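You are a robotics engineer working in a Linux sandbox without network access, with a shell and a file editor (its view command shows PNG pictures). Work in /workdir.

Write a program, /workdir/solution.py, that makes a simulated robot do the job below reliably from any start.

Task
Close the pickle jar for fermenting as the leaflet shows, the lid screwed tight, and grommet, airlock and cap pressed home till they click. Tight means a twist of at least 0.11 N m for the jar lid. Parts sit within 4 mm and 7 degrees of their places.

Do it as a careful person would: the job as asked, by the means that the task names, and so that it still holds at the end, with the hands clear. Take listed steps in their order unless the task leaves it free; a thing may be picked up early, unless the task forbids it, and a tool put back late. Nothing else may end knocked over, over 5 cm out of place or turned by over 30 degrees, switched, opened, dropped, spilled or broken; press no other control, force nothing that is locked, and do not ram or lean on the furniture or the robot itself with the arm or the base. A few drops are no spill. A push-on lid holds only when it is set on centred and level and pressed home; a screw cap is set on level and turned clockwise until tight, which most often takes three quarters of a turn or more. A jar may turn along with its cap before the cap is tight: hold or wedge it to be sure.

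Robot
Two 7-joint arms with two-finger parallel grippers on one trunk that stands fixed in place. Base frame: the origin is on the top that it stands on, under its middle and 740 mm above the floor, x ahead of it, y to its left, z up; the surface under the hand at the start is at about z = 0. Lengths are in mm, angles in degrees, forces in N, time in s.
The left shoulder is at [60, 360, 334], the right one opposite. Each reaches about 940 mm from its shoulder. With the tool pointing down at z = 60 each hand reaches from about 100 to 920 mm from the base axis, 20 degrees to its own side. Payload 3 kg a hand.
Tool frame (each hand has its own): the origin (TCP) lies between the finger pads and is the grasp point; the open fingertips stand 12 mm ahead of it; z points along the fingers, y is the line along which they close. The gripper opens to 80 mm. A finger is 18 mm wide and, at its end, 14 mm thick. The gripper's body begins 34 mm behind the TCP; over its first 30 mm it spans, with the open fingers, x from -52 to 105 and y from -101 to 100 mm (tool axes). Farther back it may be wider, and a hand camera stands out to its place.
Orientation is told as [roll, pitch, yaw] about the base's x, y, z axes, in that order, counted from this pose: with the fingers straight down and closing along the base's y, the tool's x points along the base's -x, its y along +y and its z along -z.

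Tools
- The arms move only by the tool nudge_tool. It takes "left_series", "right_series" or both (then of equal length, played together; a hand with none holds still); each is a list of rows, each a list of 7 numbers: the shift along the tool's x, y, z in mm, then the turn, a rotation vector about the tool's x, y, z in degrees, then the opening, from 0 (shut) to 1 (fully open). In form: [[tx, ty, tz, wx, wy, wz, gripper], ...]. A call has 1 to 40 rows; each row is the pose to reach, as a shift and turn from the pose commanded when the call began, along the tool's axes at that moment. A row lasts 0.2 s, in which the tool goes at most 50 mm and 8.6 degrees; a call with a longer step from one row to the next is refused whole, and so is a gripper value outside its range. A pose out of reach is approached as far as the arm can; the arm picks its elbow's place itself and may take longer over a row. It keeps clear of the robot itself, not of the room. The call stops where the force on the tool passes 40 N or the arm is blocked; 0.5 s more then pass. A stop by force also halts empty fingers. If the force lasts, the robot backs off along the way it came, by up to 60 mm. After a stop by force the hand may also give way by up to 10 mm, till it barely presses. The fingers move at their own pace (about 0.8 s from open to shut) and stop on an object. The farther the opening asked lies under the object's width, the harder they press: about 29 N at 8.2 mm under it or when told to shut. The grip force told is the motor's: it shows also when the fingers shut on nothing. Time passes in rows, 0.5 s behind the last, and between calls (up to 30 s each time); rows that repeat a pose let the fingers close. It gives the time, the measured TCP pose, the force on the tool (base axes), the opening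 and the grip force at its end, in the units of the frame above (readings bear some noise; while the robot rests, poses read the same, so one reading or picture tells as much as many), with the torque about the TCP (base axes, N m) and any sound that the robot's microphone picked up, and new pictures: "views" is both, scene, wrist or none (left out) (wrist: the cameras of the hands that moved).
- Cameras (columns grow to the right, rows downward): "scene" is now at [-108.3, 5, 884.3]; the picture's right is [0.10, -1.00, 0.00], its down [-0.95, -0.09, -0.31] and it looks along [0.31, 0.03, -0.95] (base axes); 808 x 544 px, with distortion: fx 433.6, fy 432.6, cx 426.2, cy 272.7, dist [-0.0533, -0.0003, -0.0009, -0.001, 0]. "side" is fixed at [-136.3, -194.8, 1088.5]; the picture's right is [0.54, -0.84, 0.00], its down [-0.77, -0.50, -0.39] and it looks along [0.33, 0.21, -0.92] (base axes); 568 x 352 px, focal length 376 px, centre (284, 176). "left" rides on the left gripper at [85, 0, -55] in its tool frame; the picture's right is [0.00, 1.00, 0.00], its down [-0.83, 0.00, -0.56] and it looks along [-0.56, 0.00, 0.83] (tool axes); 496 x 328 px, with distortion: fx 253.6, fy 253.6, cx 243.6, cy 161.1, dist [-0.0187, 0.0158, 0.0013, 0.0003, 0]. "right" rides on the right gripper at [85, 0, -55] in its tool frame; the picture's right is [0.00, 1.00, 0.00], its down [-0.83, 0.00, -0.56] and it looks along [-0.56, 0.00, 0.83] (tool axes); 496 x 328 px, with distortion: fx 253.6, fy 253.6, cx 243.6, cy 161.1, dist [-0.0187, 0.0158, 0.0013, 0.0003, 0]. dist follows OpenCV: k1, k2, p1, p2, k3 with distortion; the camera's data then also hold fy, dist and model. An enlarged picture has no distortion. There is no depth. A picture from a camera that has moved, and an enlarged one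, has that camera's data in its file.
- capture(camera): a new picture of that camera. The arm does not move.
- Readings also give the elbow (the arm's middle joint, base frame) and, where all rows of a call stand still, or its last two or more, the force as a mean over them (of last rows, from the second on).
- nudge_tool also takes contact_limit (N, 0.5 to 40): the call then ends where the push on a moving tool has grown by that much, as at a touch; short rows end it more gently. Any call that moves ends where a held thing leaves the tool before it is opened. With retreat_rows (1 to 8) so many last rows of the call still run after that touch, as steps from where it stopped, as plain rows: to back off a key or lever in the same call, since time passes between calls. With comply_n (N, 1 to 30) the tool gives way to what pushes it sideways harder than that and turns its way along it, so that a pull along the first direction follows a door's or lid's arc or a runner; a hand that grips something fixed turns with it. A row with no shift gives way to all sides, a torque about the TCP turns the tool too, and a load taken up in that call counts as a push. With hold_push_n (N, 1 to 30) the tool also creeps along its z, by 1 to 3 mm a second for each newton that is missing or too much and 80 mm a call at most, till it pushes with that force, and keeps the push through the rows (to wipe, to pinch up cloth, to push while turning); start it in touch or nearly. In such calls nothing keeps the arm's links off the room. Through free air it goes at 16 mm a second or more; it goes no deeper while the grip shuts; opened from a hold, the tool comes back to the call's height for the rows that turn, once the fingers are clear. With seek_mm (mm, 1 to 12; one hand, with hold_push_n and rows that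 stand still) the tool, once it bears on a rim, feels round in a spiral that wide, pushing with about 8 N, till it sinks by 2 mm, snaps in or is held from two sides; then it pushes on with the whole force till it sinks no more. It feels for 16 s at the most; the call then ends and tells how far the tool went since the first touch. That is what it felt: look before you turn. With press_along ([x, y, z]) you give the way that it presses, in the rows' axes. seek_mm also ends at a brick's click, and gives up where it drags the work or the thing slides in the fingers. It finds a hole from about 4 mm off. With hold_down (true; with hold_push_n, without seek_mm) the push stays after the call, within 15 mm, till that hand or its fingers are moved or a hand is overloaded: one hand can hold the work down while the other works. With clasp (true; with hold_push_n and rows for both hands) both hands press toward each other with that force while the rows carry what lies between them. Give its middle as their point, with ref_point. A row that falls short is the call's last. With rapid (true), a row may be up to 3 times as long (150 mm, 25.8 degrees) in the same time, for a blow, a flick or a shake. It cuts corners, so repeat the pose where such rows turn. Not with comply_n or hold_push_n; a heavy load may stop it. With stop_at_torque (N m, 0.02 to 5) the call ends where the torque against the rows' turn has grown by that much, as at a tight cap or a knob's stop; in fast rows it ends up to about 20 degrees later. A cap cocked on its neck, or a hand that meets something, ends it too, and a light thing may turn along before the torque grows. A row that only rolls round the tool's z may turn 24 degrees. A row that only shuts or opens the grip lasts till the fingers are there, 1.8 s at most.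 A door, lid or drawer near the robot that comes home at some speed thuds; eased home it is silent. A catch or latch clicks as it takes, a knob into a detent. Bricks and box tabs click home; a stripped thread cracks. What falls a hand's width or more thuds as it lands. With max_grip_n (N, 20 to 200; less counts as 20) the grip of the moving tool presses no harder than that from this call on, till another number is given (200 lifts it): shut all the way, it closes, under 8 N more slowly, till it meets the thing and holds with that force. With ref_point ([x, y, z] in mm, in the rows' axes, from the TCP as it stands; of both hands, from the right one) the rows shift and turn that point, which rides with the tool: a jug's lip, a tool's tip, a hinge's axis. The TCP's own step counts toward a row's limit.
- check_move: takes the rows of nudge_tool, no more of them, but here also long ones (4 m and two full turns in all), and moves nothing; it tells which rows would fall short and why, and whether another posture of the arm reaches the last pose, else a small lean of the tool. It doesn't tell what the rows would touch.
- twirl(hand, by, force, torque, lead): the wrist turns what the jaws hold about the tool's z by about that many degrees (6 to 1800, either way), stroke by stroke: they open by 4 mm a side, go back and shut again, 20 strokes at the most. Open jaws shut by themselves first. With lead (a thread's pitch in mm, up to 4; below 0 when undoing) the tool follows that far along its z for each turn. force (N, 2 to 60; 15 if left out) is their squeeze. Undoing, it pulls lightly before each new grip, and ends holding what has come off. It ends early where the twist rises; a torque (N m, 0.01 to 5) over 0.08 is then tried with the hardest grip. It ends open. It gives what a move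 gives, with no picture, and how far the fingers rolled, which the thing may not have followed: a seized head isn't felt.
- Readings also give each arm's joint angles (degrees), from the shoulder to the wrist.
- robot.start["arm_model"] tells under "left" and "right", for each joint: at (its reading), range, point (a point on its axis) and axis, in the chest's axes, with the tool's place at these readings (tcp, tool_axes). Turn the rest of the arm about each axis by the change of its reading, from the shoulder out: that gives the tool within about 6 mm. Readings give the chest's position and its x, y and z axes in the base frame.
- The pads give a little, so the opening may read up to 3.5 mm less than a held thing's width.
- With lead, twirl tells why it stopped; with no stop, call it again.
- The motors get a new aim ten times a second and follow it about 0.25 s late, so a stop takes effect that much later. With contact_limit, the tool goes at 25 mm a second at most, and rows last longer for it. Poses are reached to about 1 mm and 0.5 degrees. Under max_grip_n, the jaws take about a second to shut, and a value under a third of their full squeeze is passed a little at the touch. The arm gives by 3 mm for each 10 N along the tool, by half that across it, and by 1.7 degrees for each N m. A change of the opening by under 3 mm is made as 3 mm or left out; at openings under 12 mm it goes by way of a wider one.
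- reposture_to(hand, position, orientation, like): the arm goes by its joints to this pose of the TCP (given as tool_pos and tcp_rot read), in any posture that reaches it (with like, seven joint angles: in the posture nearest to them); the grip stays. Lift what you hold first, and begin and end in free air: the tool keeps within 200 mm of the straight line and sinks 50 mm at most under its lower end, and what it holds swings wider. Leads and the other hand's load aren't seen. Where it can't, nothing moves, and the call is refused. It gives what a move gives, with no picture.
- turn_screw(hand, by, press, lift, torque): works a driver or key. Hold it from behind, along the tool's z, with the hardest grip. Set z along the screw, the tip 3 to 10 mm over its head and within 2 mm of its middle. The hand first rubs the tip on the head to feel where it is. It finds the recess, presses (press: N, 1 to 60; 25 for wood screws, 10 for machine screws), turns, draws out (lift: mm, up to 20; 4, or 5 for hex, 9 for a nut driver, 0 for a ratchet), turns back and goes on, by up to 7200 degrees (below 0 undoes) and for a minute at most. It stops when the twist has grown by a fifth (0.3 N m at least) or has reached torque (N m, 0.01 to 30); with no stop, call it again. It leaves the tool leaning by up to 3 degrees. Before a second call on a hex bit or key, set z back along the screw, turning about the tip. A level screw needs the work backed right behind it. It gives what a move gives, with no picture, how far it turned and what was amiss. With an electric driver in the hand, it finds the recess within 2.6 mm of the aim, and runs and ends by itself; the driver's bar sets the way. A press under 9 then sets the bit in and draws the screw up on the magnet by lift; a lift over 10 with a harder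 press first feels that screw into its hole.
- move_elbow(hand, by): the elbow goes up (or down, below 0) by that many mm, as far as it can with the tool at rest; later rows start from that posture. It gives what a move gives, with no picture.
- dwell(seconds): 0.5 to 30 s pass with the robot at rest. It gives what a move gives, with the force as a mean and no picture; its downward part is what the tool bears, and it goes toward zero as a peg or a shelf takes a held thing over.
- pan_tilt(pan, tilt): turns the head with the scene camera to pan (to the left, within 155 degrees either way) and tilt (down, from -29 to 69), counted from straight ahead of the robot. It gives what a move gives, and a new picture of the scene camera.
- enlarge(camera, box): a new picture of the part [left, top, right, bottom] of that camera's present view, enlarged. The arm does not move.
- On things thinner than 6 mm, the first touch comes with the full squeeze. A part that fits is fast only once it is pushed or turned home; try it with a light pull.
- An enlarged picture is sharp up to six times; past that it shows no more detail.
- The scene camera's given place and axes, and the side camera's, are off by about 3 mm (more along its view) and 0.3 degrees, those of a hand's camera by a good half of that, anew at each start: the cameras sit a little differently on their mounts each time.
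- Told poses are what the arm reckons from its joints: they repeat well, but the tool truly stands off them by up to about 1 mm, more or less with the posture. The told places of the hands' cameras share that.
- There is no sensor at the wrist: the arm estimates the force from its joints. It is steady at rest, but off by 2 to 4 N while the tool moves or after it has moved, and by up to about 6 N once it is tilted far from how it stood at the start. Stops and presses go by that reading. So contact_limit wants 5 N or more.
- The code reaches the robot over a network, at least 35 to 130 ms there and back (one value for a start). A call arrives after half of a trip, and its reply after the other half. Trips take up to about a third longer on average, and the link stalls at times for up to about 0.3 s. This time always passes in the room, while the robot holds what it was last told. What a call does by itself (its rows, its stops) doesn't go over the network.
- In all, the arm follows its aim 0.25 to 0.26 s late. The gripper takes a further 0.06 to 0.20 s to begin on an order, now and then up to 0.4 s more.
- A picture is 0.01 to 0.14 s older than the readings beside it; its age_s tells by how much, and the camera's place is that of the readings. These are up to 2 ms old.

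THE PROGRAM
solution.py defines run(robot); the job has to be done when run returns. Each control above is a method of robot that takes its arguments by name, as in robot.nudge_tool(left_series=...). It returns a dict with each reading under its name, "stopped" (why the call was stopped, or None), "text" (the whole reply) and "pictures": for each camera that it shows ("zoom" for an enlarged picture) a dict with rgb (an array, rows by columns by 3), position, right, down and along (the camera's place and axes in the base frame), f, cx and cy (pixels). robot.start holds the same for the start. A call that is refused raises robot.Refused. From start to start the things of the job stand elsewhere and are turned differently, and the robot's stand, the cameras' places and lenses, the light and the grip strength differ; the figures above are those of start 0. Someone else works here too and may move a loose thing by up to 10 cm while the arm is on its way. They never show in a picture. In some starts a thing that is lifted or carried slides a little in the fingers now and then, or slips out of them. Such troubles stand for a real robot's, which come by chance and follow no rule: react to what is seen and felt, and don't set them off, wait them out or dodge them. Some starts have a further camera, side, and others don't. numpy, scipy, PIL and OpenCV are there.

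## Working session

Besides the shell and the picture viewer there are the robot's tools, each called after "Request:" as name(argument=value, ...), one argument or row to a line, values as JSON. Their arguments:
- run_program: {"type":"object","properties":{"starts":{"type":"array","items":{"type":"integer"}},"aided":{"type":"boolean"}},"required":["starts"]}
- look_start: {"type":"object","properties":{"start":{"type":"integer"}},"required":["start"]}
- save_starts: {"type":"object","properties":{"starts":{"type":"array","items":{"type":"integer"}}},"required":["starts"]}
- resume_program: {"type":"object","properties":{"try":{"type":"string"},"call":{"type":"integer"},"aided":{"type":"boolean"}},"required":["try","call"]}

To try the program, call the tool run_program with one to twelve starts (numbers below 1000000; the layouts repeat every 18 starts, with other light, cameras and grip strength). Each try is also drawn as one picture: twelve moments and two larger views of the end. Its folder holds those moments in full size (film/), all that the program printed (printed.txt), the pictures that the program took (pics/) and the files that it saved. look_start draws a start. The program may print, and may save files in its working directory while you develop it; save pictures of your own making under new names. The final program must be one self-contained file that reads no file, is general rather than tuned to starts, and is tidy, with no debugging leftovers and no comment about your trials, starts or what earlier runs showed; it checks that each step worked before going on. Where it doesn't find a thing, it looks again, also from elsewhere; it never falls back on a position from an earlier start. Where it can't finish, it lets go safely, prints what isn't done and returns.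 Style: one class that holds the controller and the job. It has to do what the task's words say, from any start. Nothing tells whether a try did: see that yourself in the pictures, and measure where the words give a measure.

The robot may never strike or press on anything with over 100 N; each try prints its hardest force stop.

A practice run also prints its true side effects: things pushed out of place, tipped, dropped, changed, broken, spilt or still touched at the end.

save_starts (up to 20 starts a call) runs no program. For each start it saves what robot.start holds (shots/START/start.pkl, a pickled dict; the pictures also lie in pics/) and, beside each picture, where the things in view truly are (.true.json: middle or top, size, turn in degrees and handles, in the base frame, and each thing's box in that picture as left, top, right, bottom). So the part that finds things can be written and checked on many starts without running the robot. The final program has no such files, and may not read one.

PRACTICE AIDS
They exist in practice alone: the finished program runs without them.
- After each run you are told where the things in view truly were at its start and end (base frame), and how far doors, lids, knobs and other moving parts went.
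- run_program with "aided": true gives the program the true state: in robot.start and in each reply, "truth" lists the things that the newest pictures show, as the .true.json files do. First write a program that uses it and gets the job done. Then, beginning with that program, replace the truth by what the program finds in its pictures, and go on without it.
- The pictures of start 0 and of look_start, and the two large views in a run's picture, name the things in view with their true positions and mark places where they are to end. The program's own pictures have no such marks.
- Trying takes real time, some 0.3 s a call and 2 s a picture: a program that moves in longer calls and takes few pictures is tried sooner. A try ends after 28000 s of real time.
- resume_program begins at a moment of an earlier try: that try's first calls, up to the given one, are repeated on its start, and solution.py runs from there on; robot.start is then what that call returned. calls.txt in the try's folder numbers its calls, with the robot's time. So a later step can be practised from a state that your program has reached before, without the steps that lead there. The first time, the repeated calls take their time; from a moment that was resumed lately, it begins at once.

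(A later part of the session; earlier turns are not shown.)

```bash
cd /workdir; ls; wc -l src/*.py; cat src/a_head.py src/b_init.py; cat e2.py e.py mk.sh
```

```text
base.py
bound.pkl
devlog.py
e.py
e2.py
e_physics.py
kin.py
lib.py
log.txt
mk.sh
pics
runs
sheet.py
shots
solution.py
src
src_018
start0
t.py
t2.py
t3.py
t4.py
t5.py
t_bell.py
t_cal.py
t_chain.py
t_col.py
t_dbg.py
t_find.py
t_fit.py
t_leaf.py
t_leaf2.py
t_leaf3.py
t_leaf4.py
t_plan.py
t_pred.py
t_pv.py
t_rec.py
t_shape.py
t_show.py
t_stats.py
t_view.py
v
x.py
  116 src/a_head.py
   33 src/b_init.py
  194 src/c_kin.py
  125 src/d_move.py
   86 src/e_vision.py
  103 src/f_shapes.py
  263 src/g_survey.py
  354 src/h_job.py
 1274 total
"""Closes a pickle jar for fermenting: press, weight, lid, grommet, airlock, bell and cap."""
from collections import namedtuple

import cv2
import numpy as np
from scipy.spatial.transform import Rotation

HANDS = ("left", "right")
UP = np.array([0.0, 0.0, 1.0])
TOOL_DOWN = np.diag([-1.0, 1.0, -1.0])
MIRROR = {"right": np.array([1.0, 1.0, 1.0]), "left": np.array([1.0, -1.0, 1.0])}

# The right arm's links (offset, length, twist); the left arm is its mirror image.
LINKS = [(0, 0, 0), (0, 0, -90), (0, 316, 90), (82.5, 0, 90), (-82.5, 384, -90), (0, 0, 90), (88, 0, 90)]
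JOINT_SIGN = np.array([1, 1, 1, -1, 1, -1, 1])
JOINT_ZERO = np.array([0, 0, 0, 0, 0, 180, 0])
WRIST_TO_TCP = 207.0

# The arm's bulk as capsules: frame (0 base, 1 to 7 links, 8 tool), two ends, radius.
ARM_BULK = [
    (0, (0, 0, -303), (0, 0, -223), 72), (0, (-85, 0, -278), (0, 0, -263), 65),
    (0, (-120, -60, -323), (20, -40, -323), 35), (0, (-120, 60, -323), (20, 40, -323), 35),
    (1, (0, 0, -190), (0, 0, -130), 58), (1, (0, 0, -130), (0, -65, -10), 56), (1, (0, -75, 0), (0, 0, 0), 58),
    (2, (0, 0, 0), (0, 0, 75), 58), (2, (0, -10, 65), (0, -130, 0), 56), (2, (0, -130, 0), (0, -190, 0), 57),
    (3, (0, 0, -120), (0, 0, -70), 57), (3, (0, 0, -70), (82, 55, 0), 54), (3, (82, 0, 0), (82, 60, 0), 54),
    (4, (0, 0, 0), (0, 0, 60), 54), (4, (0, 0, 55), (-82, 70, 0), 54), (4, (-82, 70, 0), (-82, 120, 0), 57),
    (5, (0, 0, -260), (0, 0, -215), 57), (5, (0, 20, -210), (0, 75, -140), 38),
    (5, (0, 75, -140), (0, 95, -30), 34), (5, (0, 20, 0), (0, 82, 0), 50),
    (6, (0, 0, -10), (0, 0, 15), 48), (6, (0, 0, 10), (88, 0, 0), 46), (6, (88, 40, 0), (88, -25, 0), 47),
    (7, (0, 0, 55), (0, 0, 85), 45),
    (8, (0, -75, -85), (0, 75, -85), 30), (8, (0, -80, -58), (0, 80, -58), 24),
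    (8, (30, 0, -100), (90, 0, -68), 13), (8, (102, -8, -68), (102, 8, -68), 7), (8, (95, -8, -55), (95, 8, -55), 7),
    (8, (82, -8, -63), (82, 8, -63), 7), (8, (-45, -9, -49), (-45, 9, -49), 7), (8, (-31, -7, -45), (-31, 7, -45), 10),
    (8, (-33, -4, -63), (-33, 4, -63), 13),
]
FOOT_KEEP_OUT = (105.0, 190.0)
KEEP_OUT = (10, 14, 22, 20, 20, 20, 20, 20, 20)
MAST_BULK = [((0, 0, 0), (0, 0, 40), 48), ((30, 0, 95), (-90, 0, 95), 30), ((0, 0, 100), (-160, 0, 880), 22),
             ((-160, 0, 890), (-115, 0, 890), 70)]
PARKED = (-12.0, 0.0, 62.0, 0.0, 130.0, 0.0)
PARK_HEADINGS = (20.0, 50.0, 80.0, 110.0)
FULL_OPENING = 80.0
AMPLE = 25.0
LIFT = 26.0
TRAVEL_HEIGHT = 400.0
REAR_LIMIT = -190.0
LEAST_BEND = 35.0
POSTURE_DOUBT = 12.0

# Edges of a finger's pad in the tool's frame, y counted from the pad's face.
FINGER_EDGES = [((10.2, 8.5, -6), (10.2, 8.5, 8)), ((9.5, 7.2, -6.9), (-6.5, 7.2, -6.9))]
PIXEL_MIDDLE = 0.5
FAINT_EDGE = 0.12
TRUST = 0.08

FINGER_BOXES = [((-10, -1, -8), (11, 15, 11)), ((-11, 6, -40), (12, 45, -8))]
# Each thing as a stack of cylinders (radius, from, to) and the further circles (radius, height) that show on it.
SHAPES = {
    "jar": ([(49, 0, 12), (46.8, 12, 136), (40.75, 150, 170)],
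            [(37.25, 170), (42, 163.5), (42.2, 160.5), (43.25, 121), (8.9, 121)]),
    "press": ([(34.9, 0.8, 3.3), (6.3, 3.3, 39.4)], []),
    "weight": ([(32.6, 1.3, 13.6), (13, 13.6, 28.4)], [(7.3, 29.1)]),
    "lid": ([(45.1, 1.6, 16.3), (20.8, 16.3, 34.3)], [(7.3, 34.8)]),
    "grommet": ([(6.6, 0.4, 9), (11.4, 9, 18.4)], [(5.5, 18)]),
    "airlock": ([(3.7, 1.5, 32.4), (16, 32.4, 82)], [(14, 81.8)]),
    "bell": ([(10.8, 2, 41.5)], [(9, 43)]),
    "cap": ([(18.7, 0, 13)], []),
    "block": ([(60, 0, 28)], []),
}
LEAFLET = (420.0, 193.0, 265.0)
WOOD, WOOD_SPREAD = (0.24, -0.42), (0.2, 0.28)
# Colours relative to the wood (log red/green, log blue/green, log green) and how widely they vary.
COLOURS = {
    "wood": ((0, 0, 0), (0.06, 0.09, 0.45)),
    "leaflet": ((-0.19, 0.3, 0.2), (0.08, 0.1, 0.35)),
    "jar": ((-0.31, -0.1, -0.21), (0.12, 0.18, 0.35)),
    "lid": ((-0.18, 0.29, 0.46), (0.07, 0.1, 0.25)),
    "weight": ((-0.34, 0.47, -0.05), (0.09, 0.11, 0.3)),
    "press": ((-0.39, -0.35, -0.07), (0.13, 0.2, 0.4)),
    "cap": ((0.77, 0.25, -0.68), (0.28, 0.22, 0.4)),
    "bell": ((0.01, -0.72, 0.12), (0.11, 0.28, 0.45)),
    "grommet": ((-0.14, 0.31, -1.3), (0.16, 0.2, 0.4)),
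    "airlock": ((-0.19, 0.32, 0.3), (0.08, 0.1, 0.3)),
}
# The radius of each thing where it lies ready, and heights above the table at which it is that wide.
SLICES = {"jar": (44, (100, 135)), "lid": (45, (14,)), "weight": (33, (12,)), "press": (35, (3,)),
          "cap": (19, (9,)), "bell": (11, (10, 36)), "grommet": (11, (34,)), "airlock": (16, (48, 84))}
FOOT_HEIGHTS = {"grommet": 19.0, "airlock": 8.0}
TABLE_MIDDLE, TABLE_SPANS = (240.0, 0.0), (400.0, 680.0)
LOOKOUTS = [(230, -230, 560), (230, 230, 560), (450, 260, 560), (450, -260, 560), (330, 0, 560), (300, 480, 560)]
CAMERA_PITCH = 34.0
SIGHTED, JAR_SIGHTED, FITS, GLASS_FITS = 0.4, 0.24, 0.27, 0.18
LEAFLET_RANGE = 560.0
SLIDE, RAISE = np.eye(6)[:2], np.eye(6)[2:3]

# The parts in the leaflet's order: what each goes onto, the height of its foot once it is home, how far above that
# it may stop when lowered lightly, how high above its foot it is gripped, its width there, how far the fingers
# open for it and how hard they may squeeze it.
Part = namedtuple("Part", "base seat leeway grasp width opening squeeze")
PARTS = {
    "press": Part("jar", 125.0, 5.0, 33.0, 12.5, 36.0, 200),
    "weight": Part("press", 128.0, 5.0, 28.0, 25.6, 46.0, 200),
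    "lid": Part("jar", 157.0, 3.5, 31.0, 41.1, 64.0, 200),
    "grommet": Part("lid", 182.0, 12.0, 24.0, 17.5, 42.0, 20),
    "airlock": Part("grommet", 181.5, 12.0, 68.0, 31.0, 52.0, 200),
    "bell": Part("airlock", 217.5, 8.0, 43.0, 21.4, 42.0, 20),
    "cap": Part("airlock", 253.0, 5.0, 14.0, 36.9, 58.0, 20),
}
PUSH_FITS = ("grommet", "airlock", "cap")
# Tilts of the tool and offsets from a part's axis, the plainest first, for parts that stand close to an arm's foot.
GRASP_TIERS = [((0,), (0,)), ((-15, 15), (0,)), ((-24, -32, 30, 45), (0, 4)), ((-32, -38, -45, 55), (4, 7))]
ARM_GIVE = 0.3
FULL_PUSH = 36.0
LID_THREAD = 6.0
FEELING = np.array([(0, 0), (1.8, 0), (-1.8, 0), (0, 1.5), (0, -1.5)])
STROKE, STROKE_PUSH, TIGHT_TORQUE = 150.0, 18.0, 0.3


class Trouble(Exception):
    """A step that did not work; the message says why."""


class PickleJarRobot:
    """The controller of both arms and the job."""

    def __init__(self, robot):
        self.robot = robot
        self.reading = robot.start
        model = robot.start["arm_model"]["right"]
        self.shoulder = np.add(robot.start["chest position"], model["point"][0])
        self.joint_range = np.array(model["range"])
        rows = [(frame, self.beads(start, end, radius)) for frame, start, end, radius in ARM_BULK]
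        self.balls = np.vstack([balls for _, balls in rows])
        self.ball_frame = np.concatenate([[frame] * len(balls) for frame, balls in rows])
        self.mast = np.vstack([self.beads(*capsule) for capsule in MAST_BULK])
        self.parked = dict.fromkeys(HANDS)
        self.opening = dict.fromkeys(HANDS, FULL_OPENING)
        self.way_back = {hand: [] for hand in HANDS}
        self.sounds = []
        self.things = {}
        self.leaflet = None
        self.mounts = {}
        self.views = []
        self.held = None
        self.done = []

    @staticmethod
    def other(hand):
        return HANDS[1 - HANDS.index(hand)]
def run(robot):
    j=Logged(robot); t0=time.time()
    for hand in HANDS: j.calibrate(hand, robot.start["pictures"][hand])
    j.survey(SLICES); rng=np.random.default_rng(int(abs(j.things['jar'][0][0])))
    for name in ('grommet','airlock','bell','cap'):
      try:
        j.pick_up(name); hand=j.held[0]; place,axes=j.pose(hand); w=j.reading[hand+'_width']
        j.move(hand,*j.way_back[hand][1]); j.way_back[hand]=j.way_back[hand][:1]
        row=j.row(hand,*j.way_back[hand][0]); row=row/np.linalg.norm(row[:3])*38
        rows=[[*map(float,row*k),(w+(10 if name=='grommet' else 4))/80] for k in (.5,1.5,2.5,3.5)]
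        j.call('nudge_tool',**{hand+'_series':rows}); j.held=None; j.opening[hand]=w+10
        j.rise(hand); j.grip(hand,80)
        Logged.T=j.T={k:v for k,v in j.T.items() if k!=name}
        j.look([hand]+j.fixed_cameras()); t=j.T.get(name)
        if not t: print(name,'unseen'); continue
        c=np.array(t['centre']); print(name,t['centre'],t['tilt'],end='; ')
        j.things[name]=(c*[1,1,0],UP)
        if c[2]<-20: continue
        for k,yaws in enumerate([range(-180,180,30),None]):
            yaws=yaws or [y0+90,y0-90,y0+60,y0-60,y0+120,y0-120]
            p=j.approach(j.plan(HANDS,[(c+40*UP,j.rotation(0,tl,y),abs(tl)/5,35*UP) for y in yaws for tl in (0,-20,25)],60,(name,)))
            if not p: break
            h=p['hand']; j.grip(h,80); j.look([h]); j.descend(h,p['hover'],p['axes']); y0=j.reading[h+'_tcp_rot'][2]; j.look([h])
            pic=j.close_up(h,name,c-j.extent(name)[1]/2*UP,UP,35)
            pickle.dump(dict(picture=pic,truth=j.T,name=name,things=dict(j.things)),open('drop_%s_%d.pkl'%(name,k),'wb'))
      except Exception: log(traceback.format_exc()); print(traceback.format_exc()[-200:]); j.held=None
    try: j.views=j.look_from(np.array(LOOKOUTS[0],float))+j.look_from(np.array(LOOKOUTS[1],float))+j.look(j.fixed_cameras())
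    except Exception: log(traceback.format_exc())
    print(round(time.time()-t0))
def run(robot):
    j=Logged(robot); t0=time.time()
    try: j.run()
    except Trouble as e: print('TROUBLE',e)
    except Exception: log(traceback.format_exc()); print(traceback.format_exc()[-300:])
    print('done',len(j.done),'real',round(time.time()-t0),j.heard)
python3 - "$1" <<'G'
import lib,sys
open('solution.py','w').write(lib.build()+open('devlog.py').read()+open(sys.argv[1] or 'e.py').read())
G
```

```bash
cd /workdir; cat src/h_job.py
```

```text
    # ------------------------------------------------------------------ taking and setting down

    def jar_hands(self):
        """The hands that can work straight above the jar."""
        place = self.things["jar"][0] + (PARTS["press"].seat + PARTS["press"].grasp) * UP
        options = [(place, self.rotation(0, 0, yaw), 0, 150 * UP) for yaw in range(-180, 180, 30)]
        return [hand for hand in HANDS if self.plan([hand], options, ignore=["jar"] + self.done)]

    def grasps(self, name, place, tilts, offsets):
        """Poses of the tool from which a part that stands at this place can be gripped."""
        options = []
        for tilt in tilts:
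            height = PARTS[name].grasp + 12 * (np.cos(np.radians(tilt)) - 1) + 9 * np.sin(np.radians(abs(tilt)))
            for yaw in range(-180, 180, 10):
                axes = self.rotation(0, tilt, yaw)
                ahead = self.unit(axes[:, 2] * [1, 1, 0])
                options += [(place + height * UP - offset * ahead, axes, abs(tilt) / 10 + offset, 35 * (UP - axes[:, 2]))
                            for offset in offsets]
        return options

    @staticmethod
    def beside(name):
        """The things that the hand has to come close to when it takes this part."""
        return (name, "block") if name in FOOT_HEIGHTS else (name,)

    def reach_for(self, name):
        """Brings a hand above a part, as upright as there is room for, and gives its plan."""
        handy = self.jar_hands()
        for least_room in (5, 0):
            for tier in GRASP_TIERS:
                for hands in (handy, [hand for hand in HANDS if hand not in handy]):
                    plans = self.plan(hands, self.grasps(name, self.things[name][0], *tier), PARTS[name].opening,
                                      self.beside(name), (name, *self.things[name]))
                    plan = self.approach([plan for plan in plans if plan["room"] > least_room])
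                    if plan:
                        return plan
        raise Trouble(f"no hand can reach the {name}")

    def hover_over(self, name):
        """Brings the open fingers just above a part that two looks show at rest; gives the hand and where to grip."""
        for _ in range(5):
            plan, expected = self.reach_for(name), self.things[name][0]
            hand, axes = plan["hand"], plan["axes"]
            self.grip(hand, PARTS[name].opening)
            if self.glance(hand):
                continue
            self.descend(hand, plan["hover"], axes)
            if self.glance(hand):
                continue
            found, quality = self.pinpoint(hand, name, 20)
            place = plan["place"] + found - expected
            if quality > FITS:
                self.note(name, found)
                if (self.hand_gap(place[None], axes[None], PARTS[name].opening, self.beside(name))[0] <= 0
                        or not self.reachable(hand, [place + LIFT * UP, place], axes)):
                    continue
                self.descend(hand, place + LIFT * UP, axes, within=0.8)
                again, quality = self.pinpoint(hand, name, 5)
                if quality > FITS and np.linalg.norm(again - found) < 2.5:
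                    return hand, place + (again - found) / 2, axes
                self.move(hand, plan["hover"], axes)
            if not self.glance(hand) and quality <= FITS:
                break
        raise Trouble(f"the {name} does not stand where it was seen")

    def pick_up(self, name):
        hand, place, axes = self.hover_over(name)
        stopped = self.glide(hand, place, axes, pace=5, contact_limit=8)
        if self.pose(hand)[0][2] > place[2] + 3:
            raise Trouble(f"the fingers met something above the {name}: {stopped}")
        self.grip(hand, 0, PARTS[name].squeeze)
        foot, axis = self.things[name]
        tool, axes = self.pose(hand)
        self.held = (hand, name, (foot - tool) @ axes * [1, 0, 1], self.unit(axis @ axes * [1, 0, 1]))
        self.check_held()
        del self.things[name]
        self.move(hand, tool + LIFT * UP, axes, pace=8)
        self.measure_held()

    def upright(self, axes):
        """The tool's axes, turned as little as will set the held part upright."""
        return Rotation.align_vectors([UP], [axes @ self.held[3]])[0].as_matrix() @ axes

    def carry_to(self, foot, lift, ignore=(), wrist_spare=0.0):
        """Carries the held part, upright, till its foot is so far above this place; tells whether it got there."""
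        hand, name, offset, _ = self.held
        turns = [self.upright(self.rotation(0, 0, yaw)) for yaw in range(-180, 180, 15)]
        options = [(foot - axes @ offset, axes, 0, lift * UP) for axes in turns]
        request = ([hand], options, PARTS[name].opening, ignore, (name, foot, UP))
        plan = self.approach(self.plan(*request, wrist_spare) or self.plan(*request))
        if plan and not self.glance(hand):
            self.descend(hand, plan["hover"], plan["axes"])
            return True
        return False

    def bring_foot(self, foot, within):
        """Sets the held part upright with its foot at this place."""
        hand, name, offset, _ = self.held
        axes = self.upright(self.pose(hand)[1])
        if not self.way_clear(hand, [foot - axes @ offset], axes):
            raise Trouble(f"the {hand} arm has no room to set the {name} upright")
        self.move(hand, foot - axes @ offset, axes, pace=5, within=within, contact_limit=8)

    def lower(self, height, force=6.0):
        """Lowers the held part till its foot is at this height or it touches, and gives the height that it is at."""
        hand = self.held[0]
        place, axes = self.pose(hand)
        self.glide(hand, place + (height - self.held_part()[1][2]) * UP, axes, pace=2, contact_limit=force)
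        self.check_held()
        return self.held_part()[1][2]

    def push(self, hand):
        """How hard the hand presses downward."""
        return self.reading[hand + "_force"][2]

    def let_go(self, hand, clear=LIFT):
        """Takes the load off what the hand holds, opens the fingers a little and lifts them clear."""
        place, axes = self.pose(hand)
        if self.push(hand) > 7:
            self.glide(hand, place + ARM_GIVE * (self.push(hand) - 4) * UP, axes, pace=3)
        self.grip(hand, self.reading[hand + "_width"] + (16 if self.held[1] == "grommet" else 10))
        self.held = None
        self.move(hand, place + clear * UP, axes, pace=12)

    def free_spots(self, near):
        """Places on the bare table with room all round, the closest first."""
        ground = self.ground(TABLE_MIDDLE, TABLE_SPANS, 20)
        wood = np.max([self.layer(view, "wood", ground, 0)[..., 2] for view in self.views], axis=0)
        spots = ground[self.average(wood, np.ones((7, 7))) > 0.85]
        spots = spots[self.fixed_gap(spots[:, None] + 20 * UP, np.zeros(1), ()) > 100]
        return spots[np.argsort(np.linalg.norm(spots - near, axis=1) + np.abs(spots[:, 1]))]

    def set_down(self):
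        """Stands the held part on a free spot where a hand that reaches the jar can take it from straight above."""
        hand, name = self.held[:2]
        handy = self.jar_hands()
        for spot in self.free_spots(self.things["jar"][0])[:60:4]:
            plans = self.plan(handy, self.grasps(name, spot, *GRASP_TIERS[0]), PARTS[name].opening)
            if plans and plans[0]["room"] > 12 and self.carry_to(spot + 5 * UP, 65):
                self.measure_held()
                self.bring_foot(spot + 8 * UP, 2)
                self.lower(-2)
                self.things[name] = (self.held_part()[1] * [1, 1, 0], UP)
                self.let_go(hand, 45)
                return
        raise Trouble(f"there is no free spot for the {name}")

    def held_squarely(self):
        """Whether the held part can go onto the jar as it is gripped."""
        hand, name, offset, axis = self.held
        aside = np.linalg.norm(np.cross(offset, axis))
        square = axis[2] < -np.cos(np.radians(8)) and aside < 4
        return hand in self.jar_hands() and (square or name in (*FOOT_HEIGHTS, "cap"))

    # ------------------------------------------------------------------ mounting

    def stack_top(self):
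        return max(self.things[name][0][2] + self.extent(name)[1] for name in ["jar"] + self.done)

    def seat(self, name):
        return np.r_[self.things[PARTS[name].base][0][:2], PARTS[name].seat]

    def sight(self, hand, name, span):
        """Measures anew where a thing of the jar's stack stands."""
        place, quality = self.pinpoint(hand, name, span)
        if quality < FITS:
            raise Trouble(f"the {name} does not stand where it was seen")
        self.note(name, place)

    def line_up(self):
        """Carries the held part to the jar and lines it up, by sight, just above what it goes onto."""
        hand, name = self.held[:2]
        base, top = PARTS[name].base, self.stack_top()
        for _ in range(3):
            if self.carry_to(self.seat(name), top + 55 - PARTS[name].seat, ["jar"] + self.done, 85 * (name == "lid")):
                break
        else:
            raise Trouble(f"the {name} cannot be brought to the jar")
        self.measure_held()
        self.sight(hand, self.vessel(), 30)
        for height, within in ((top + 30, 2), (top + 14, 1)):
            self.bring_foot(np.r_[self.seat(name)[:2], height], within)
            self.sight(hand, base, 9 if base == "press" else 4)
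        self.measure_held()

    def clicked(self):
        """Whether the part has been heard to snap home, and nothing to pop out since."""
        heard = " ".join(self.sounds)
        return heard.count("snap") > heard.count("pop")

    def press_home(self, hand):
        """Presses down step by step till it clicks or the full push has been held for a moment."""
        for _ in range(16):
            if self.clicked() or self.push(hand) > FULL_PUSH - 2:
                break
            place, axes = self.pose(hand)
            self.glide(hand, place - np.clip(ARM_GIVE * (FULL_PUSH - self.push(hand)), 1, 2.5) * UP, axes, pace=1)
        if not self.clicked():
            self.call("dwell", seconds=1.0)

    def roll_range(self, hand):
        """How far the tool can roll anticlockwise and clockwise where it is."""
        place, axes = self.pose(hand)
        other = self.joints(self.other(hand))
        reach = []
        for sense in (-1, 1):
            joints, angle = self.joints(hand)[None], 0
            while angle < STROKE:
                turned = axes @ Rotation.from_euler("z", sense * (angle + 10), degrees=True).as_matrix()
                joints, reached = self.follow(hand, joints, place[None], turned[None], 3)
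                if not reached[0] or self.clearance(hand, joints, other, ["jar"] + self.done)[0] < 6:
                    break
                angle += 10
            reach.append(angle)
        return reach

    def twist(self, hand, angle, torque):
        """Turns the gripped lid clockwise while pressing on it; gives how far it turned and whether it resisted."""
        axes = self.pose(hand)[1]
        rolls = np.r_[np.zeros(5), np.linspace(0, angle, int(np.ceil(abs(angle) / 4.3)) + 1)[1:]]
        stopped = self.play(hand, np.outer(rolls, np.eye(6)[5]), hold_push_n=STROKE_PUSH, stop_at_torque=torque)
        return Rotation.from_matrix(axes.T @ self.pose(hand)[1]).as_rotvec(degrees=True)[2], bool(stopped)

    def screw_lid(self, hand):
        """Screws the lid on stroke by stroke, pressing so that the jar stays, till it is down and resists twice."""
        home = self.pose(hand)[1]
        back, ahead = self.roll_range(hand)
        ahead = min(ahead, max(STROKE / 2, STROKE - back))
        back = min(back, STROKE - ahead)
        start = home @ Rotation.from_euler("z", -back, degrees=True).as_matrix()
        angle, resisted = ahead, False
        for _ in range(int(1300 / max(back + ahead, 60))):
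            turned, stopped = self.twist(hand, angle, TIGHT_TORQUE * (1.3 if resisted else 1))
            self.things["lid"] = (np.r_[self.seat("lid")[:2], self.held_part()[1][2]], UP)
            self.let_go(hand)
            tight = resisted and stopped and turned < 20
            self.move(hand, self.pose(hand)[0], home if tight else start)
            place, quality = self.pinpoint(hand, "lid", 5, rise=4)
            self.things["lid"] = (place, UP)
            if tight and place[2] < PARTS["lid"].seat + 2.5:
                return
            angle, resisted = back + ahead, stopped
            tool = np.r_[place[:2], max(place[2], PARTS["lid"].seat) + PARTS["lid"].grasp + 1.5]
            self.move(hand, tool + 12 * UP, start, within=0.8)
            self.glide(hand, tool, start, pace=5, contact_limit=8)
            self.grip(hand, 0)
            self.held = (hand, "lid", (place - self.pose(hand)[0]) @ start * [0, 0, 1], -UP)
            self.check_held()
        raise Trouble("the lid does not get tight")

    def insert(self, name):
        """Lines the held part up and lowers it into its place, feeling round if it lands on the rim."""
        hand, part = self.held[0], PARTS[name]
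        self.line_up()
        self.sounds, axes = [], self.pose(hand)[1]
        lowest = part.seat + LID_THREAD * (name == "lid")
        if name == "bell":
            fingertips = self.pose(hand)[0][2] - np.abs(axes[2]) @ [11, 0, 12]
            lowest = self.stack_top() + 4 + self.held_part()[1][2] - fingertips
        across = np.array([np.cross(axes[:, 1], UP), axes[:, 1] * [1, 1, 0]])
        for shift in FEELING:
            self.bring_foot(np.r_[self.seat(name)[:2], self.stack_top() + 3] + shift @ across, 0.5)
            short = self.lower(lowest - 2) - lowest
            if short < part.leeway:
                return
            self.bring_foot(self.held_part()[1] + 5 * UP, 2)
        raise Trouble(f"the {name} stops {short:.0f} mm above its place")

    def over_stack(self, name, height):
        """Brings a free hand straight above a part on the jar, ready to go down to this height above its foot."""
        place = self.seat(name) + height * UP
        options = [(place, self.rotation(0, 0, yaw), 0, 50 * UP) for yaw in range(-180, 180, 30)]
        plan = self.approach(self.plan(HANDS, options, ignore=["jar", name] + self.done, wrist_spare=85 * (name == "lid")))
        if not plan:
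            raise Trouble(f"no hand can reach the {name} on the jar")
        self.grip(plan["hand"], PARTS[name].opening)
        self.descend(plan["hand"], plan["hover"], plan["axes"])
        return plan["hand"]

    def tamp(self, name):
        """Presses a push fit home from above with the fingertips; gives the hand."""
        height = self.extent(name)[1] + 12
        hand = self.over_stack(name, height)
        hover, axes = self.pose(hand)
        self.inspect(hand, name)
        place = self.seat(name) + height * UP
        self.grip(hand, 14 * (name == "airlock"))
        self.move(hand, place + 10 * UP, axes, pace=8, within=0.8, contact_limit=8)
        self.glide(hand, place - 4 * UP, axes, pace=2, contact_limit=6)
        self.press_home(hand)
        self.move(hand, hover, axes, pace=12)
        self.grip(hand, PARTS[name].opening)
        return hand

    def inspect(self, hand, name):
        """Makes sure, in a close-up, that a part sits in its place."""
        self.things[name] = (self.seat(name), UP)
        place, quality = self.pinpoint(hand, name, 5, rise=7, trust=TRUST)
        if quality < FITS or abs(place[2] - PARTS[name].seat) > 6:
            raise Trouble(f"the {name} does not sit in its place")

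    def mount(self, name):
        """Takes a part and puts it in its place on the jar."""
        if not self.held:
            self.pick_up(name)
        if not self.held_squarely():
            self.set_down()
            self.pick_up(name)
        hand = self.held[0]
        self.insert(name)
        if name == "lid":
            self.screw_lid(hand)
        else:
            # The cap is pressed only once it is let go: in the grip it would lever the airlock out.
            if name in ("grommet", "airlock"):
                self.press_home(hand)
            self.things[name] = (self.seat(name), UP)
            self.let_go(hand, 50)
            if name in PUSH_FITS and not self.clicked():
                hand = self.tamp(name)
        self.inspect(hand, name)
        if name in PUSH_FITS and "snap" not in " ".join(self.sounds):
            raise Trouble(f"the {name} has not clicked home")
        self.done.append(name)

    def recover(self, name):
        """Backs away after a mishap and looks where things are now."""
        if self.held and abs(self.reading[self.held[0] + "_width"] - PARTS[name].width) > 7:
            self.held = None
        for hand in HANDS:
            if not (self.held and self.held[0] == hand) and self.opening[hand] == 0:
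                self.grip(hand, self.reading[hand + "_width"] + 10)
            self.rise(hand)
        self.survey([self.vessel()] + [name] * (not self.held))

    def run(self):
        """Does the job."""
        for hand in HANDS:
            self.calibrate(hand, self.robot.start["pictures"][hand])
        self.survey(SLICES)
        for name in PARTS:
            for attempt in range(4):
                try:
                    if attempt:
                        self.recover(name)
                    self.mount(name)
                    break
                except Trouble as trouble:
                    reason = trouble
            else:
                raise reason
        for hand in HANDS:
            self.rise(hand)
```

```bash
cd /workdir; cat src/c_kin.py src/d_move.py
```

```text
    # ------------------------------------------------------------------ arm model

    @staticmethod
    def rotation(roll, pitch, yaw):
        """The tool's axes for an orientation as the robot tells it."""
        return Rotation.from_euler("xyz", [roll, pitch, yaw], degrees=True).as_matrix() @ TOOL_DOWN

    @staticmethod
    def beads(start, end, radius):
        """A capsule as a row of balls, each x, y, z, radius."""
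        count = 2 + int(np.linalg.norm(np.subtract(end, start)) / (0.8 * radius))
        return np.c_[np.linspace(start, end, count), np.full(count, radius)]

    def frames(self, joints):
        """The frames of the right arm's base, links and tool for each row of joint angles."""
        angles = np.radians(np.atleast_2d(joints) * JOINT_SIGN + JOINT_ZERO)
        frames = np.tile(np.eye(4), (len(angles), 9, 1, 1))
        frames[:, 0, :3, 3] = self.shoulder
        for i, (offset, length, twist) in enumerate(LINKS):
            c, s = np.cos(angles[:, i]), np.sin(angles[:, i])
            ct, st = np.cos(np.radians(twist)), np.sin(np.radians(twist))
            link = frames[:, i + 1].copy()
            link[:, :3, 0] = np.c_[c, s * ct, s * st]
            link[:, :3, 1] = np.c_[-s, c * ct, c * st]
            link[:, :3, 2:] = [[0, offset], [-st, -length * st], [ct, length * ct]]
            frames[:, i + 1] = frames[:, i] @ link
        frames[:, 8] = frames[:, 7] @ [[-1, 0, 0, 0], [0, -1, 0, 0], [0, 0, 1, WRIST_TO_TCP], [0, 0, 0, 1]]
        return frames

    def tool_pose(self, hand, joints):
        """The tool's place and axes at these joint angles."""
        tool, flip = self.frames(joints)[0, 8], MIRROR[hand]
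        return tool[:3, 3] * flip, tool[:3, :3] * np.outer(flip, flip)

    def follow(self, hand, joints, places, axes, rounds):
        """Brings each posture to its pose by least joint motion, as the robot does, and tells which arrive."""
        flip = MIRROR[hand]
        joints, places, axes = np.array(joints, float), places * flip, axes * np.outer(flip, flip)
        for _ in range(rounds):
            frames = self.frames(joints)
            tool = frames[:, 8]
            hinges = frames[:, 1:8, :3, 2] * JOINT_SIGN[:, None]
            levers = (tool[:, None, :3, 3] - frames[:, 1:8, :3, 3]) / 1000
            jacobian = np.concatenate([np.cross(hinges, levers), hinges], axis=2)
            turn = Rotation.from_matrix(axes @ tool[:, :3, :3].transpose(0, 2, 1)).as_rotvec()
            error = np.c_[(places - tool[:, :3, 3]) / 1000, turn]
            gram = jacobian.transpose(0, 2, 1) @ jacobian + 1e-5 * np.eye(6)
            step = (jacobian @ np.linalg.solve(gram, error[..., None]))[..., 0]
            joints += np.degrees(step / np.maximum(1, np.abs(step).max(axis=1, keepdims=True) / 0.35))
        return joints, np.linalg.norm(error, axis=1) < 0.004

    def bulk(self, hand, joints):
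        """The centres of the balls that stand for the arm, for each row of joint angles."""
        frames = self.frames(joints)[:, self.ball_frame]
        return (np.einsum("nbij,bj->nbi", frames[..., :3, :3], self.balls[:, :3]) + frames[..., :3, 3]) * MIRROR[hand]

    @staticmethod
    def gap(centres, radii, others, other_radii):
        """The least gap between two sets of balls, for each posture."""
        squares = (centres ** 2).sum(-1)[..., None] + (others ** 2).sum(-1)[..., None, :]
        squares = squares - 2 * centres @ np.swapaxes(others, -1, -2)
        return (np.sqrt(np.maximum(squares, 0)) - radii[:, None] - other_radii).min(axis=(1, 2))

    def room_gap(self, centres, radii, ignore=()):
        """The least gap between balls and the things on the table, for each posture."""
        gaps = np.full(centres.shape[:2], 1000.0)
        for name, (place, axis) in self.things.items():
            if name in ignore:
                continue
            offset = centres - place
            radius, height = self.extent(name)
            along = offset @ axis
            across = np.linalg.norm(offset - along[..., None] * axis, axis=-1) - radius
            beyond = np.abs(along - height / 2) - height / 2
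            gaps = np.minimum(gaps, np.hypot(np.maximum(across, 0), np.maximum(beyond, 0)))
        if self.leaflet is not None:
            x, y, heading = self.leaflet
            local = np.abs((centres - [x, y, 0]) @ Rotation.from_euler("z", heading, degrees=True).as_matrix()
                           - [0, 0, LEAFLET[2] / 2])
            local[..., 1] += 0.2 * np.clip(centres[..., 2], 0, LEAFLET[2])
            gaps = np.minimum(gaps, np.linalg.norm(np.maximum(local - np.divide(LEAFLET, 2), 0), axis=-1))
        return (gaps - radii).min(axis=1)

    def fixed_gap(self, centres, radii, ignore):
        """The least gap between balls and all that stands still: the arms' feet, the mast and the things."""
        feet = np.hypot(centres[..., 0] - self.shoulder[0], np.abs(centres[..., 1]) + self.shoulder[1])
        feet = np.hypot(np.maximum(feet - FOOT_KEEP_OUT[0], 0), np.maximum(centres[..., 2] - FOOT_KEEP_OUT[1], 0))
        return np.min([(feet - radii).min(axis=1) * 2, self.gap(centres, radii, self.mast[:, :3], self.mast[:, 3]),
                       self.room_gap(centres, radii, ignore)], axis=0)

    def link_gap(self, hand, joints):
        """How far each posture keeps the links from the things, the arm off the table and the elbow from straight."""
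        centres, radii, frame = self.bulk(hand, joints), self.balls[:, 3], self.ball_frame
        links = (frame >= 3) & (frame < 8)
        return np.min([self.room_gap(centres[:, links], radii[links] + POSTURE_DOUBT), joints[:, 3] - LEAST_BEND,
                       2 * (centres[..., 2] - radii)[:, frame >= 3].min(axis=1) - 6], axis=0)

    def clearance(self, hand, joints, other_joints, ignore=()):
        """How much room each posture leaves: to the joints' ends, the robot itself and the things about."""
        centres, radii, frame = self.bulk(hand, joints), self.balls[:, 3], self.ball_frame
        other = self.bulk(self.other(hand), other_joints)[0]
        moving, far, near = frame >= 3, frame >= 6, frame <= 2
        padded = radii + np.take(KEEP_OUT, frame)
        margin = np.minimum(joints - self.joint_range[:, 0], self.joint_range[:, 1] - joints).min(axis=1)
        return np.min([
            4 * margin - 8,
            self.gap(centres[:, moving], radii[moving], other, padded),
            self.gap(centres[:, far], radii[far], centres[:, near], padded[near]),
            self.gap(centres[:, frame == 8], radii[frame == 8], centres[:, frame == 5], radii[frame == 5]) + 15,
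            self.fixed_gap(centres[:, moving], radii[moving], ignore),
            self.link_gap(hand, joints),
            (centres[:, moving, 0] - radii[moving]).min(axis=1) - REAR_LIMIT + 20,
        ], axis=0)

    def load_gap(self, hand, joints, load, shifts, ignore):
        """How much room a part has, shifted so far from its pose, while the arm carries it in each posture."""
        name, place, axis = load
        points = self.surface(name, place, axis)[::3] + shifts[:, None]
        radii, arm = np.zeros(points.shape[1]), self.ball_frame <= 4
        return np.min([self.gap(points, radii, self.bulk(hand, joints)[:, arm], self.balls[arm, 3]),
                       self.gap(points, radii, self.mast[:, :3], self.mast[:, 3]),
                       self.room_gap(points, radii, ignore) + 5], axis=0)

    @staticmethod
    def finger_balls(opening):
        return np.array([[x, side * (opening / 2 + 7 + flare), z, 7]
                         for side in (-1, 1) for x in (-3, 3) for z, flare in ((6, 0), (-8, 1), (-22, 8))])

    def hand_gap(self, places, axes, opening, ignore):
        """The room that the hand alone, with its fingers so far open, has at each pose."""
        fingers = self.finger_balls(opening)
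        balls = np.r_[self.balls[self.ball_frame == 8], fingers]
        centres = places[:, None] + np.einsum("nij,bj->nbi", axes, balls[:, :3])
        above_table = (centres[..., 2] - balls[:, 3])[:, :-len(fingers)].min(axis=1)
        return np.minimum(self.fixed_gap(centres, balls[:, 3], ignore), 2 * above_table - 6)

    def postures(self, hand, places, axes):
        """Several postures for each pose, with the elbow in different places, and the pose that each reaches."""
        swivels = np.arange(-90, 91, 30)
        index = np.repeat(np.arange(len(places)), len(swivels))
        reach = places[index] * MIRROR[hand] - self.shoulder
        bearing = np.degrees(np.arctan2(reach[:, 1], reach[:, 0]))
        yaw = np.degrees(np.arctan2(-axes[index, 0, 1], axes[index, 1, 1])) * MIRROR[hand][1]
        joints = np.tile([0.0, 25, 0, 125, 0, 30, 0], (len(index), 1))
        joints[:, 2] = np.tile(swivels, len(places))
        joints[:, 0], joints[:, 4], joints[:, 6] = bearing - joints[:, 2], -joints[:, 2] / 2, bearing - yaw
        joints, reached = self.follow(hand, joints, places[index], axes[index], 25)
        middle = self.joint_range.mean(axis=1)
        joints = (joints - middle + 180) % 360 - 180 + middle
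        reached &= ((joints > self.joint_range[:, 0]) & (joints < self.joint_range[:, 1])).all(axis=1)
        return joints[reached], index[reached]

    def plan(self, hands, options, opening=0.0, ignore=(), load=None, wrist_spare=0.0):
        """Ranks ways of reaching one of the options (place, axes, cost, way out) from travel height.

        Each plan names the hand, its posture at the top of the approach and how the other arm is parked.
        """
        places, axes, costs, ways_out = (np.array(column) for column in zip(*options))
        spare = self.hand_gap(places, axes, opening, ignore)
        usable = np.argsort(costs - np.minimum(spare, AMPLE))[:min(150, (spare > 0).sum())]
        plans = []
        for hand in hands if len(usable) else ():
            joints, index = self.postures(hand, places[usable], axes[usable])
            wrist = np.abs(joints[:, 6] - self.joint_range[6].mean())
            joints, index, wrist = (a[wrist < 160 - wrist_spare] for a in (joints, usable[index], wrist))
            for heading in PARK_HEADINGS if len(index) else ():
                effort = costs[index] + 0.03 * np.abs(joints[:, 4]) + 0.01 * wrist
                effort = effort + (0 if self.parked[self.other(hand)] == heading else 3)
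                room = np.minimum(self.clearance(hand, joints, np.array([-heading, *PARKED]), ignore), spare[index])
                best = np.argsort(effort - np.minimum(room, AMPLE) + 100 * (room <= 0))[:min(14, (room > 0).sum())]
                if len(best):
                    plans += self.trace(hand, heading, joints[best], places[index[best]], axes[index[best]],
                                        ways_out[index[best]], room[best], effort[best], ignore, load)
        return sorted(plans, key=lambda plan: -plan["score"])

    def trace(self, hand, heading, joints, places, axes, ways_out, room, effort, ignore, load):
        """Follows each posture from its pose back up to travel height, straight or slanting."""
        slants = np.array([[0, 0, 0], [110, 0, 0], [0, 110, 0], [0, -110, 0], [-80, 0, 0]])
        pick = np.repeat(np.arange(len(joints)), len(slants))
        slants = np.tile(slants, (len(joints), 1))
        joints, places, axes, room = joints[pick], places[pick], axes[pick], room[pick]
        lifts, hovers = places + LIFT * UP, places + ways_out[pick]
        tops = hovers + slants
        tops[:, 2] = np.maximum(hovers[:, 2], TRAVEL_HEIGHT)
        parked = np.array([-heading, *PARKED])
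        for stops in np.r_[np.linspace(lifts, hovers, 3), np.linspace(hovers, tops, 9)[1:]]:
            joints, reached = self.follow(hand, joints, stops, axes, 3)
            room = np.where(reached, np.minimum(room, self.clearance(hand, joints, parked, ignore)), -1)
            if load:
                room = np.minimum(room, self.load_gap(hand, joints, load, stops - places, ignore))
        scores = np.minimum(room, AMPLE) - effort[pick] - 0.02 * np.linalg.norm(slants, axis=1)
        return [dict(hand=hand, park=heading, joints=joints[i], top=tops[i], hover=hovers[i], place=places[i],
                     axes=axes[i], room=room[i], score=scores[i]) for i in np.flatnonzero(room > 0)]

    # ------------------------------------------------------------------ motion

    def call(self, control, **arguments):
        """Runs one of the robot's controls and keeps its readings and what was heard."""
        reply = getattr(self.robot, control)(**arguments)
        if "time" in reply and "left_tool_pos" in reply:
            self.reading = reply
        self.sounds += [line for line in reply["text"].splitlines() if line.startswith("heard")]
        return reply

    def pose(self, hand):
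        return np.array(self.reading[hand + "_tool_pos"]), self.rotation(*self.reading[hand + "_tcp_rot"])

    def joints(self, hand):
        return np.array(self.reading[hand + "_joint angles"])

    def row(self, hand, place, axes):
        """The shift and turn, along the tool's axes, that lead from the present pose to this one."""
        here, present = self.pose(hand)
        return np.r_[present.T @ (place - here), Rotation.from_matrix(present.T @ axes).as_rotvec(degrees=True)]

    def play(self, hand, rows, **options):
        """Plays rows of shift and turn at the present opening and gives the reason for a stop, if any."""
        series = [[*map(float, row), self.opening[hand] / FULL_OPENING] for row in rows]
        return self.call("nudge_tool", **{hand + "_series": series}, **options)["stopped"]

    def glide(self, hand, place, axes, pace=30.0, **options):
        """Goes in a straight line, easing in and out, and gives the reason for a stop, if any."""
        row = self.row(hand, place, axes)
        count = int(min(36, np.ceil(max(np.linalg.norm(row[:3]) / pace, np.linalg.norm(row[3:]) / 7, 1))))
        shares = np.linspace(0, 1, count + 1)[1:] if count < 4 else np.r_[np.arange(0.5, count) / count, 1]
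        return self.play(hand, np.outer(shares, row), **options)

    def move(self, hand, place, axes, pace=30.0, within=3.0, **options):
        """Goes to a pose through free air and makes sure that the tool is there."""
        for _ in range(4):
            miss = self.row(hand, place, axes)
            distance = np.linalg.norm(miss[:3])
            if distance < within and np.linalg.norm(miss[3:]) < max(within / 2, 0.5):
                return
            aim = place if distance > 2 else place + 0.35 * (self.pose(hand)[0] - place)
            stopped = self.glide(hand, aim, axes, pace, **options)
            if stopped:
                raise Trouble(f"the {hand} hand was stopped on its way: {stopped}")
        if np.linalg.norm(self.pose(hand)[0] - place) > max(within, 3):
            raise Trouble(f"the {hand} hand does not get where it should")

    def grip(self, hand, opening, force=200):
        """Sets the fingers, waits for them and gives the width that they end at."""
        self.opening[hand] = float(np.clip(opening, 0, FULL_OPENING))
        self.play(hand, np.zeros((1 if opening else 3, 6)), max_grip_n=force)
        return self.reading[hand + "_width"]

    def reposture(self, hand, joints):
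        """Swings the arm, high above the table, into this posture."""
        place, axes = self.tool_pose(hand, joints)
        angles = Rotation.from_matrix(axes @ TOOL_DOWN).as_euler("xyz", degrees=True)
        try:
            stopped = self.call("reposture_to", hand=hand, position=place.tolist(), orientation=angles.tolist(),
                                like=np.asarray(joints, float).tolist())["stopped"]
        except self.robot.Refused:
            return False
        if stopped:
            raise Trouble(f"the {hand} arm was stopped on its way: {stopped}")
        return np.linalg.norm(self.pose(hand)[0] - place) < 10

    def rise(self, hand):
        """Takes the hand back up to travel height by the way that it came."""
        while self.way_back[hand]:
            place, axes = self.way_back[hand][-1]
            if place[2] > self.pose(hand)[0][2] - 2:
                self.move(hand, place, axes, pace=40, within=8)
            self.way_back[hand].pop()
        place, axes = self.pose(hand)
        if place[2] < TRAVEL_HEIGHT - 15:
            self.move(hand, np.r_[place[:2], TRAVEL_HEIGHT], axes, within=8)

    def park(self, hand, heading):
        """Folds an arm up out of the other's way, facing that many degrees outward."""
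        if self.parked[hand] != heading:
            self.rise(hand)
            self.parked[hand] = heading if self.reposture(hand, np.array([-heading, *PARKED])) else None
        return self.parked[hand] == heading

    def approach(self, plans):
        """Brings a hand to the top of the first plan whose way down the robot finds clear, and gives that plan."""
        distinct = []
        for plan in plans:
            if len(distinct) < 8 and not any(plan["park"] == known["park"]
                                             and np.abs(plan["joints"] - known["joints"]).max() < 8 for known in distinct):
                distinct.append(plan)
        for detour in (False, True):
            for plan in distinct[:4] if detour else distinct:
                hand = plan["hand"]
                self.rise(hand)
                if self.park(self.other(hand), plan["park"]) and (not detour or self.park(hand, PARK_HEADINGS[0])):
                    self.parked[hand] = None
                    if self.reposture(hand, plan["joints"]) and self.reachable(hand, self.waypoints(plan), plan["axes"]):
                        self.way_back[hand] = [(plan["top"], plan["axes"])]
                        return plan
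        return None

    @staticmethod
    def waypoints(plan):
        return [plan["hover"], plan["place"] + LIFT * UP, plan["place"]]

    def way_clear(self, hand, places, axes):
        """Whether the arm, as it will move from its present posture, stays clear on its way through these places."""
        corners, postures = [self.pose(hand)[0], *places], [self.joints(hand)[None]]
        for start, end in zip(corners, corners[1:]):
            for stop in np.linspace(start, end, 2 + int(np.linalg.norm(end - start) / 10))[1:]:
                postures.append(self.follow(hand, postures[-1], stop[None], axes[None], 3)[0])
        return self.link_gap(hand, np.vstack(postures)).min() > -3

    def reachable(self, hand, places, axes):
        """Whether the robot can take the hand through these places."""
        rows = [[*map(float, self.row(hand, place, axes)), self.opening[hand] / FULL_OPENING] for place in places]
        return (self.way_clear(hand, places, axes)
                and "fall short" not in self.call("check_move", **{hand + "_series": rows})["text"])

    def descend(self, hand, place, axes, **options):
        """Moves to a lower pose and notes it for the way back."""
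        self.move(hand, place, axes, **options)
        self.way_back[hand].append((np.array(place), axes))
```

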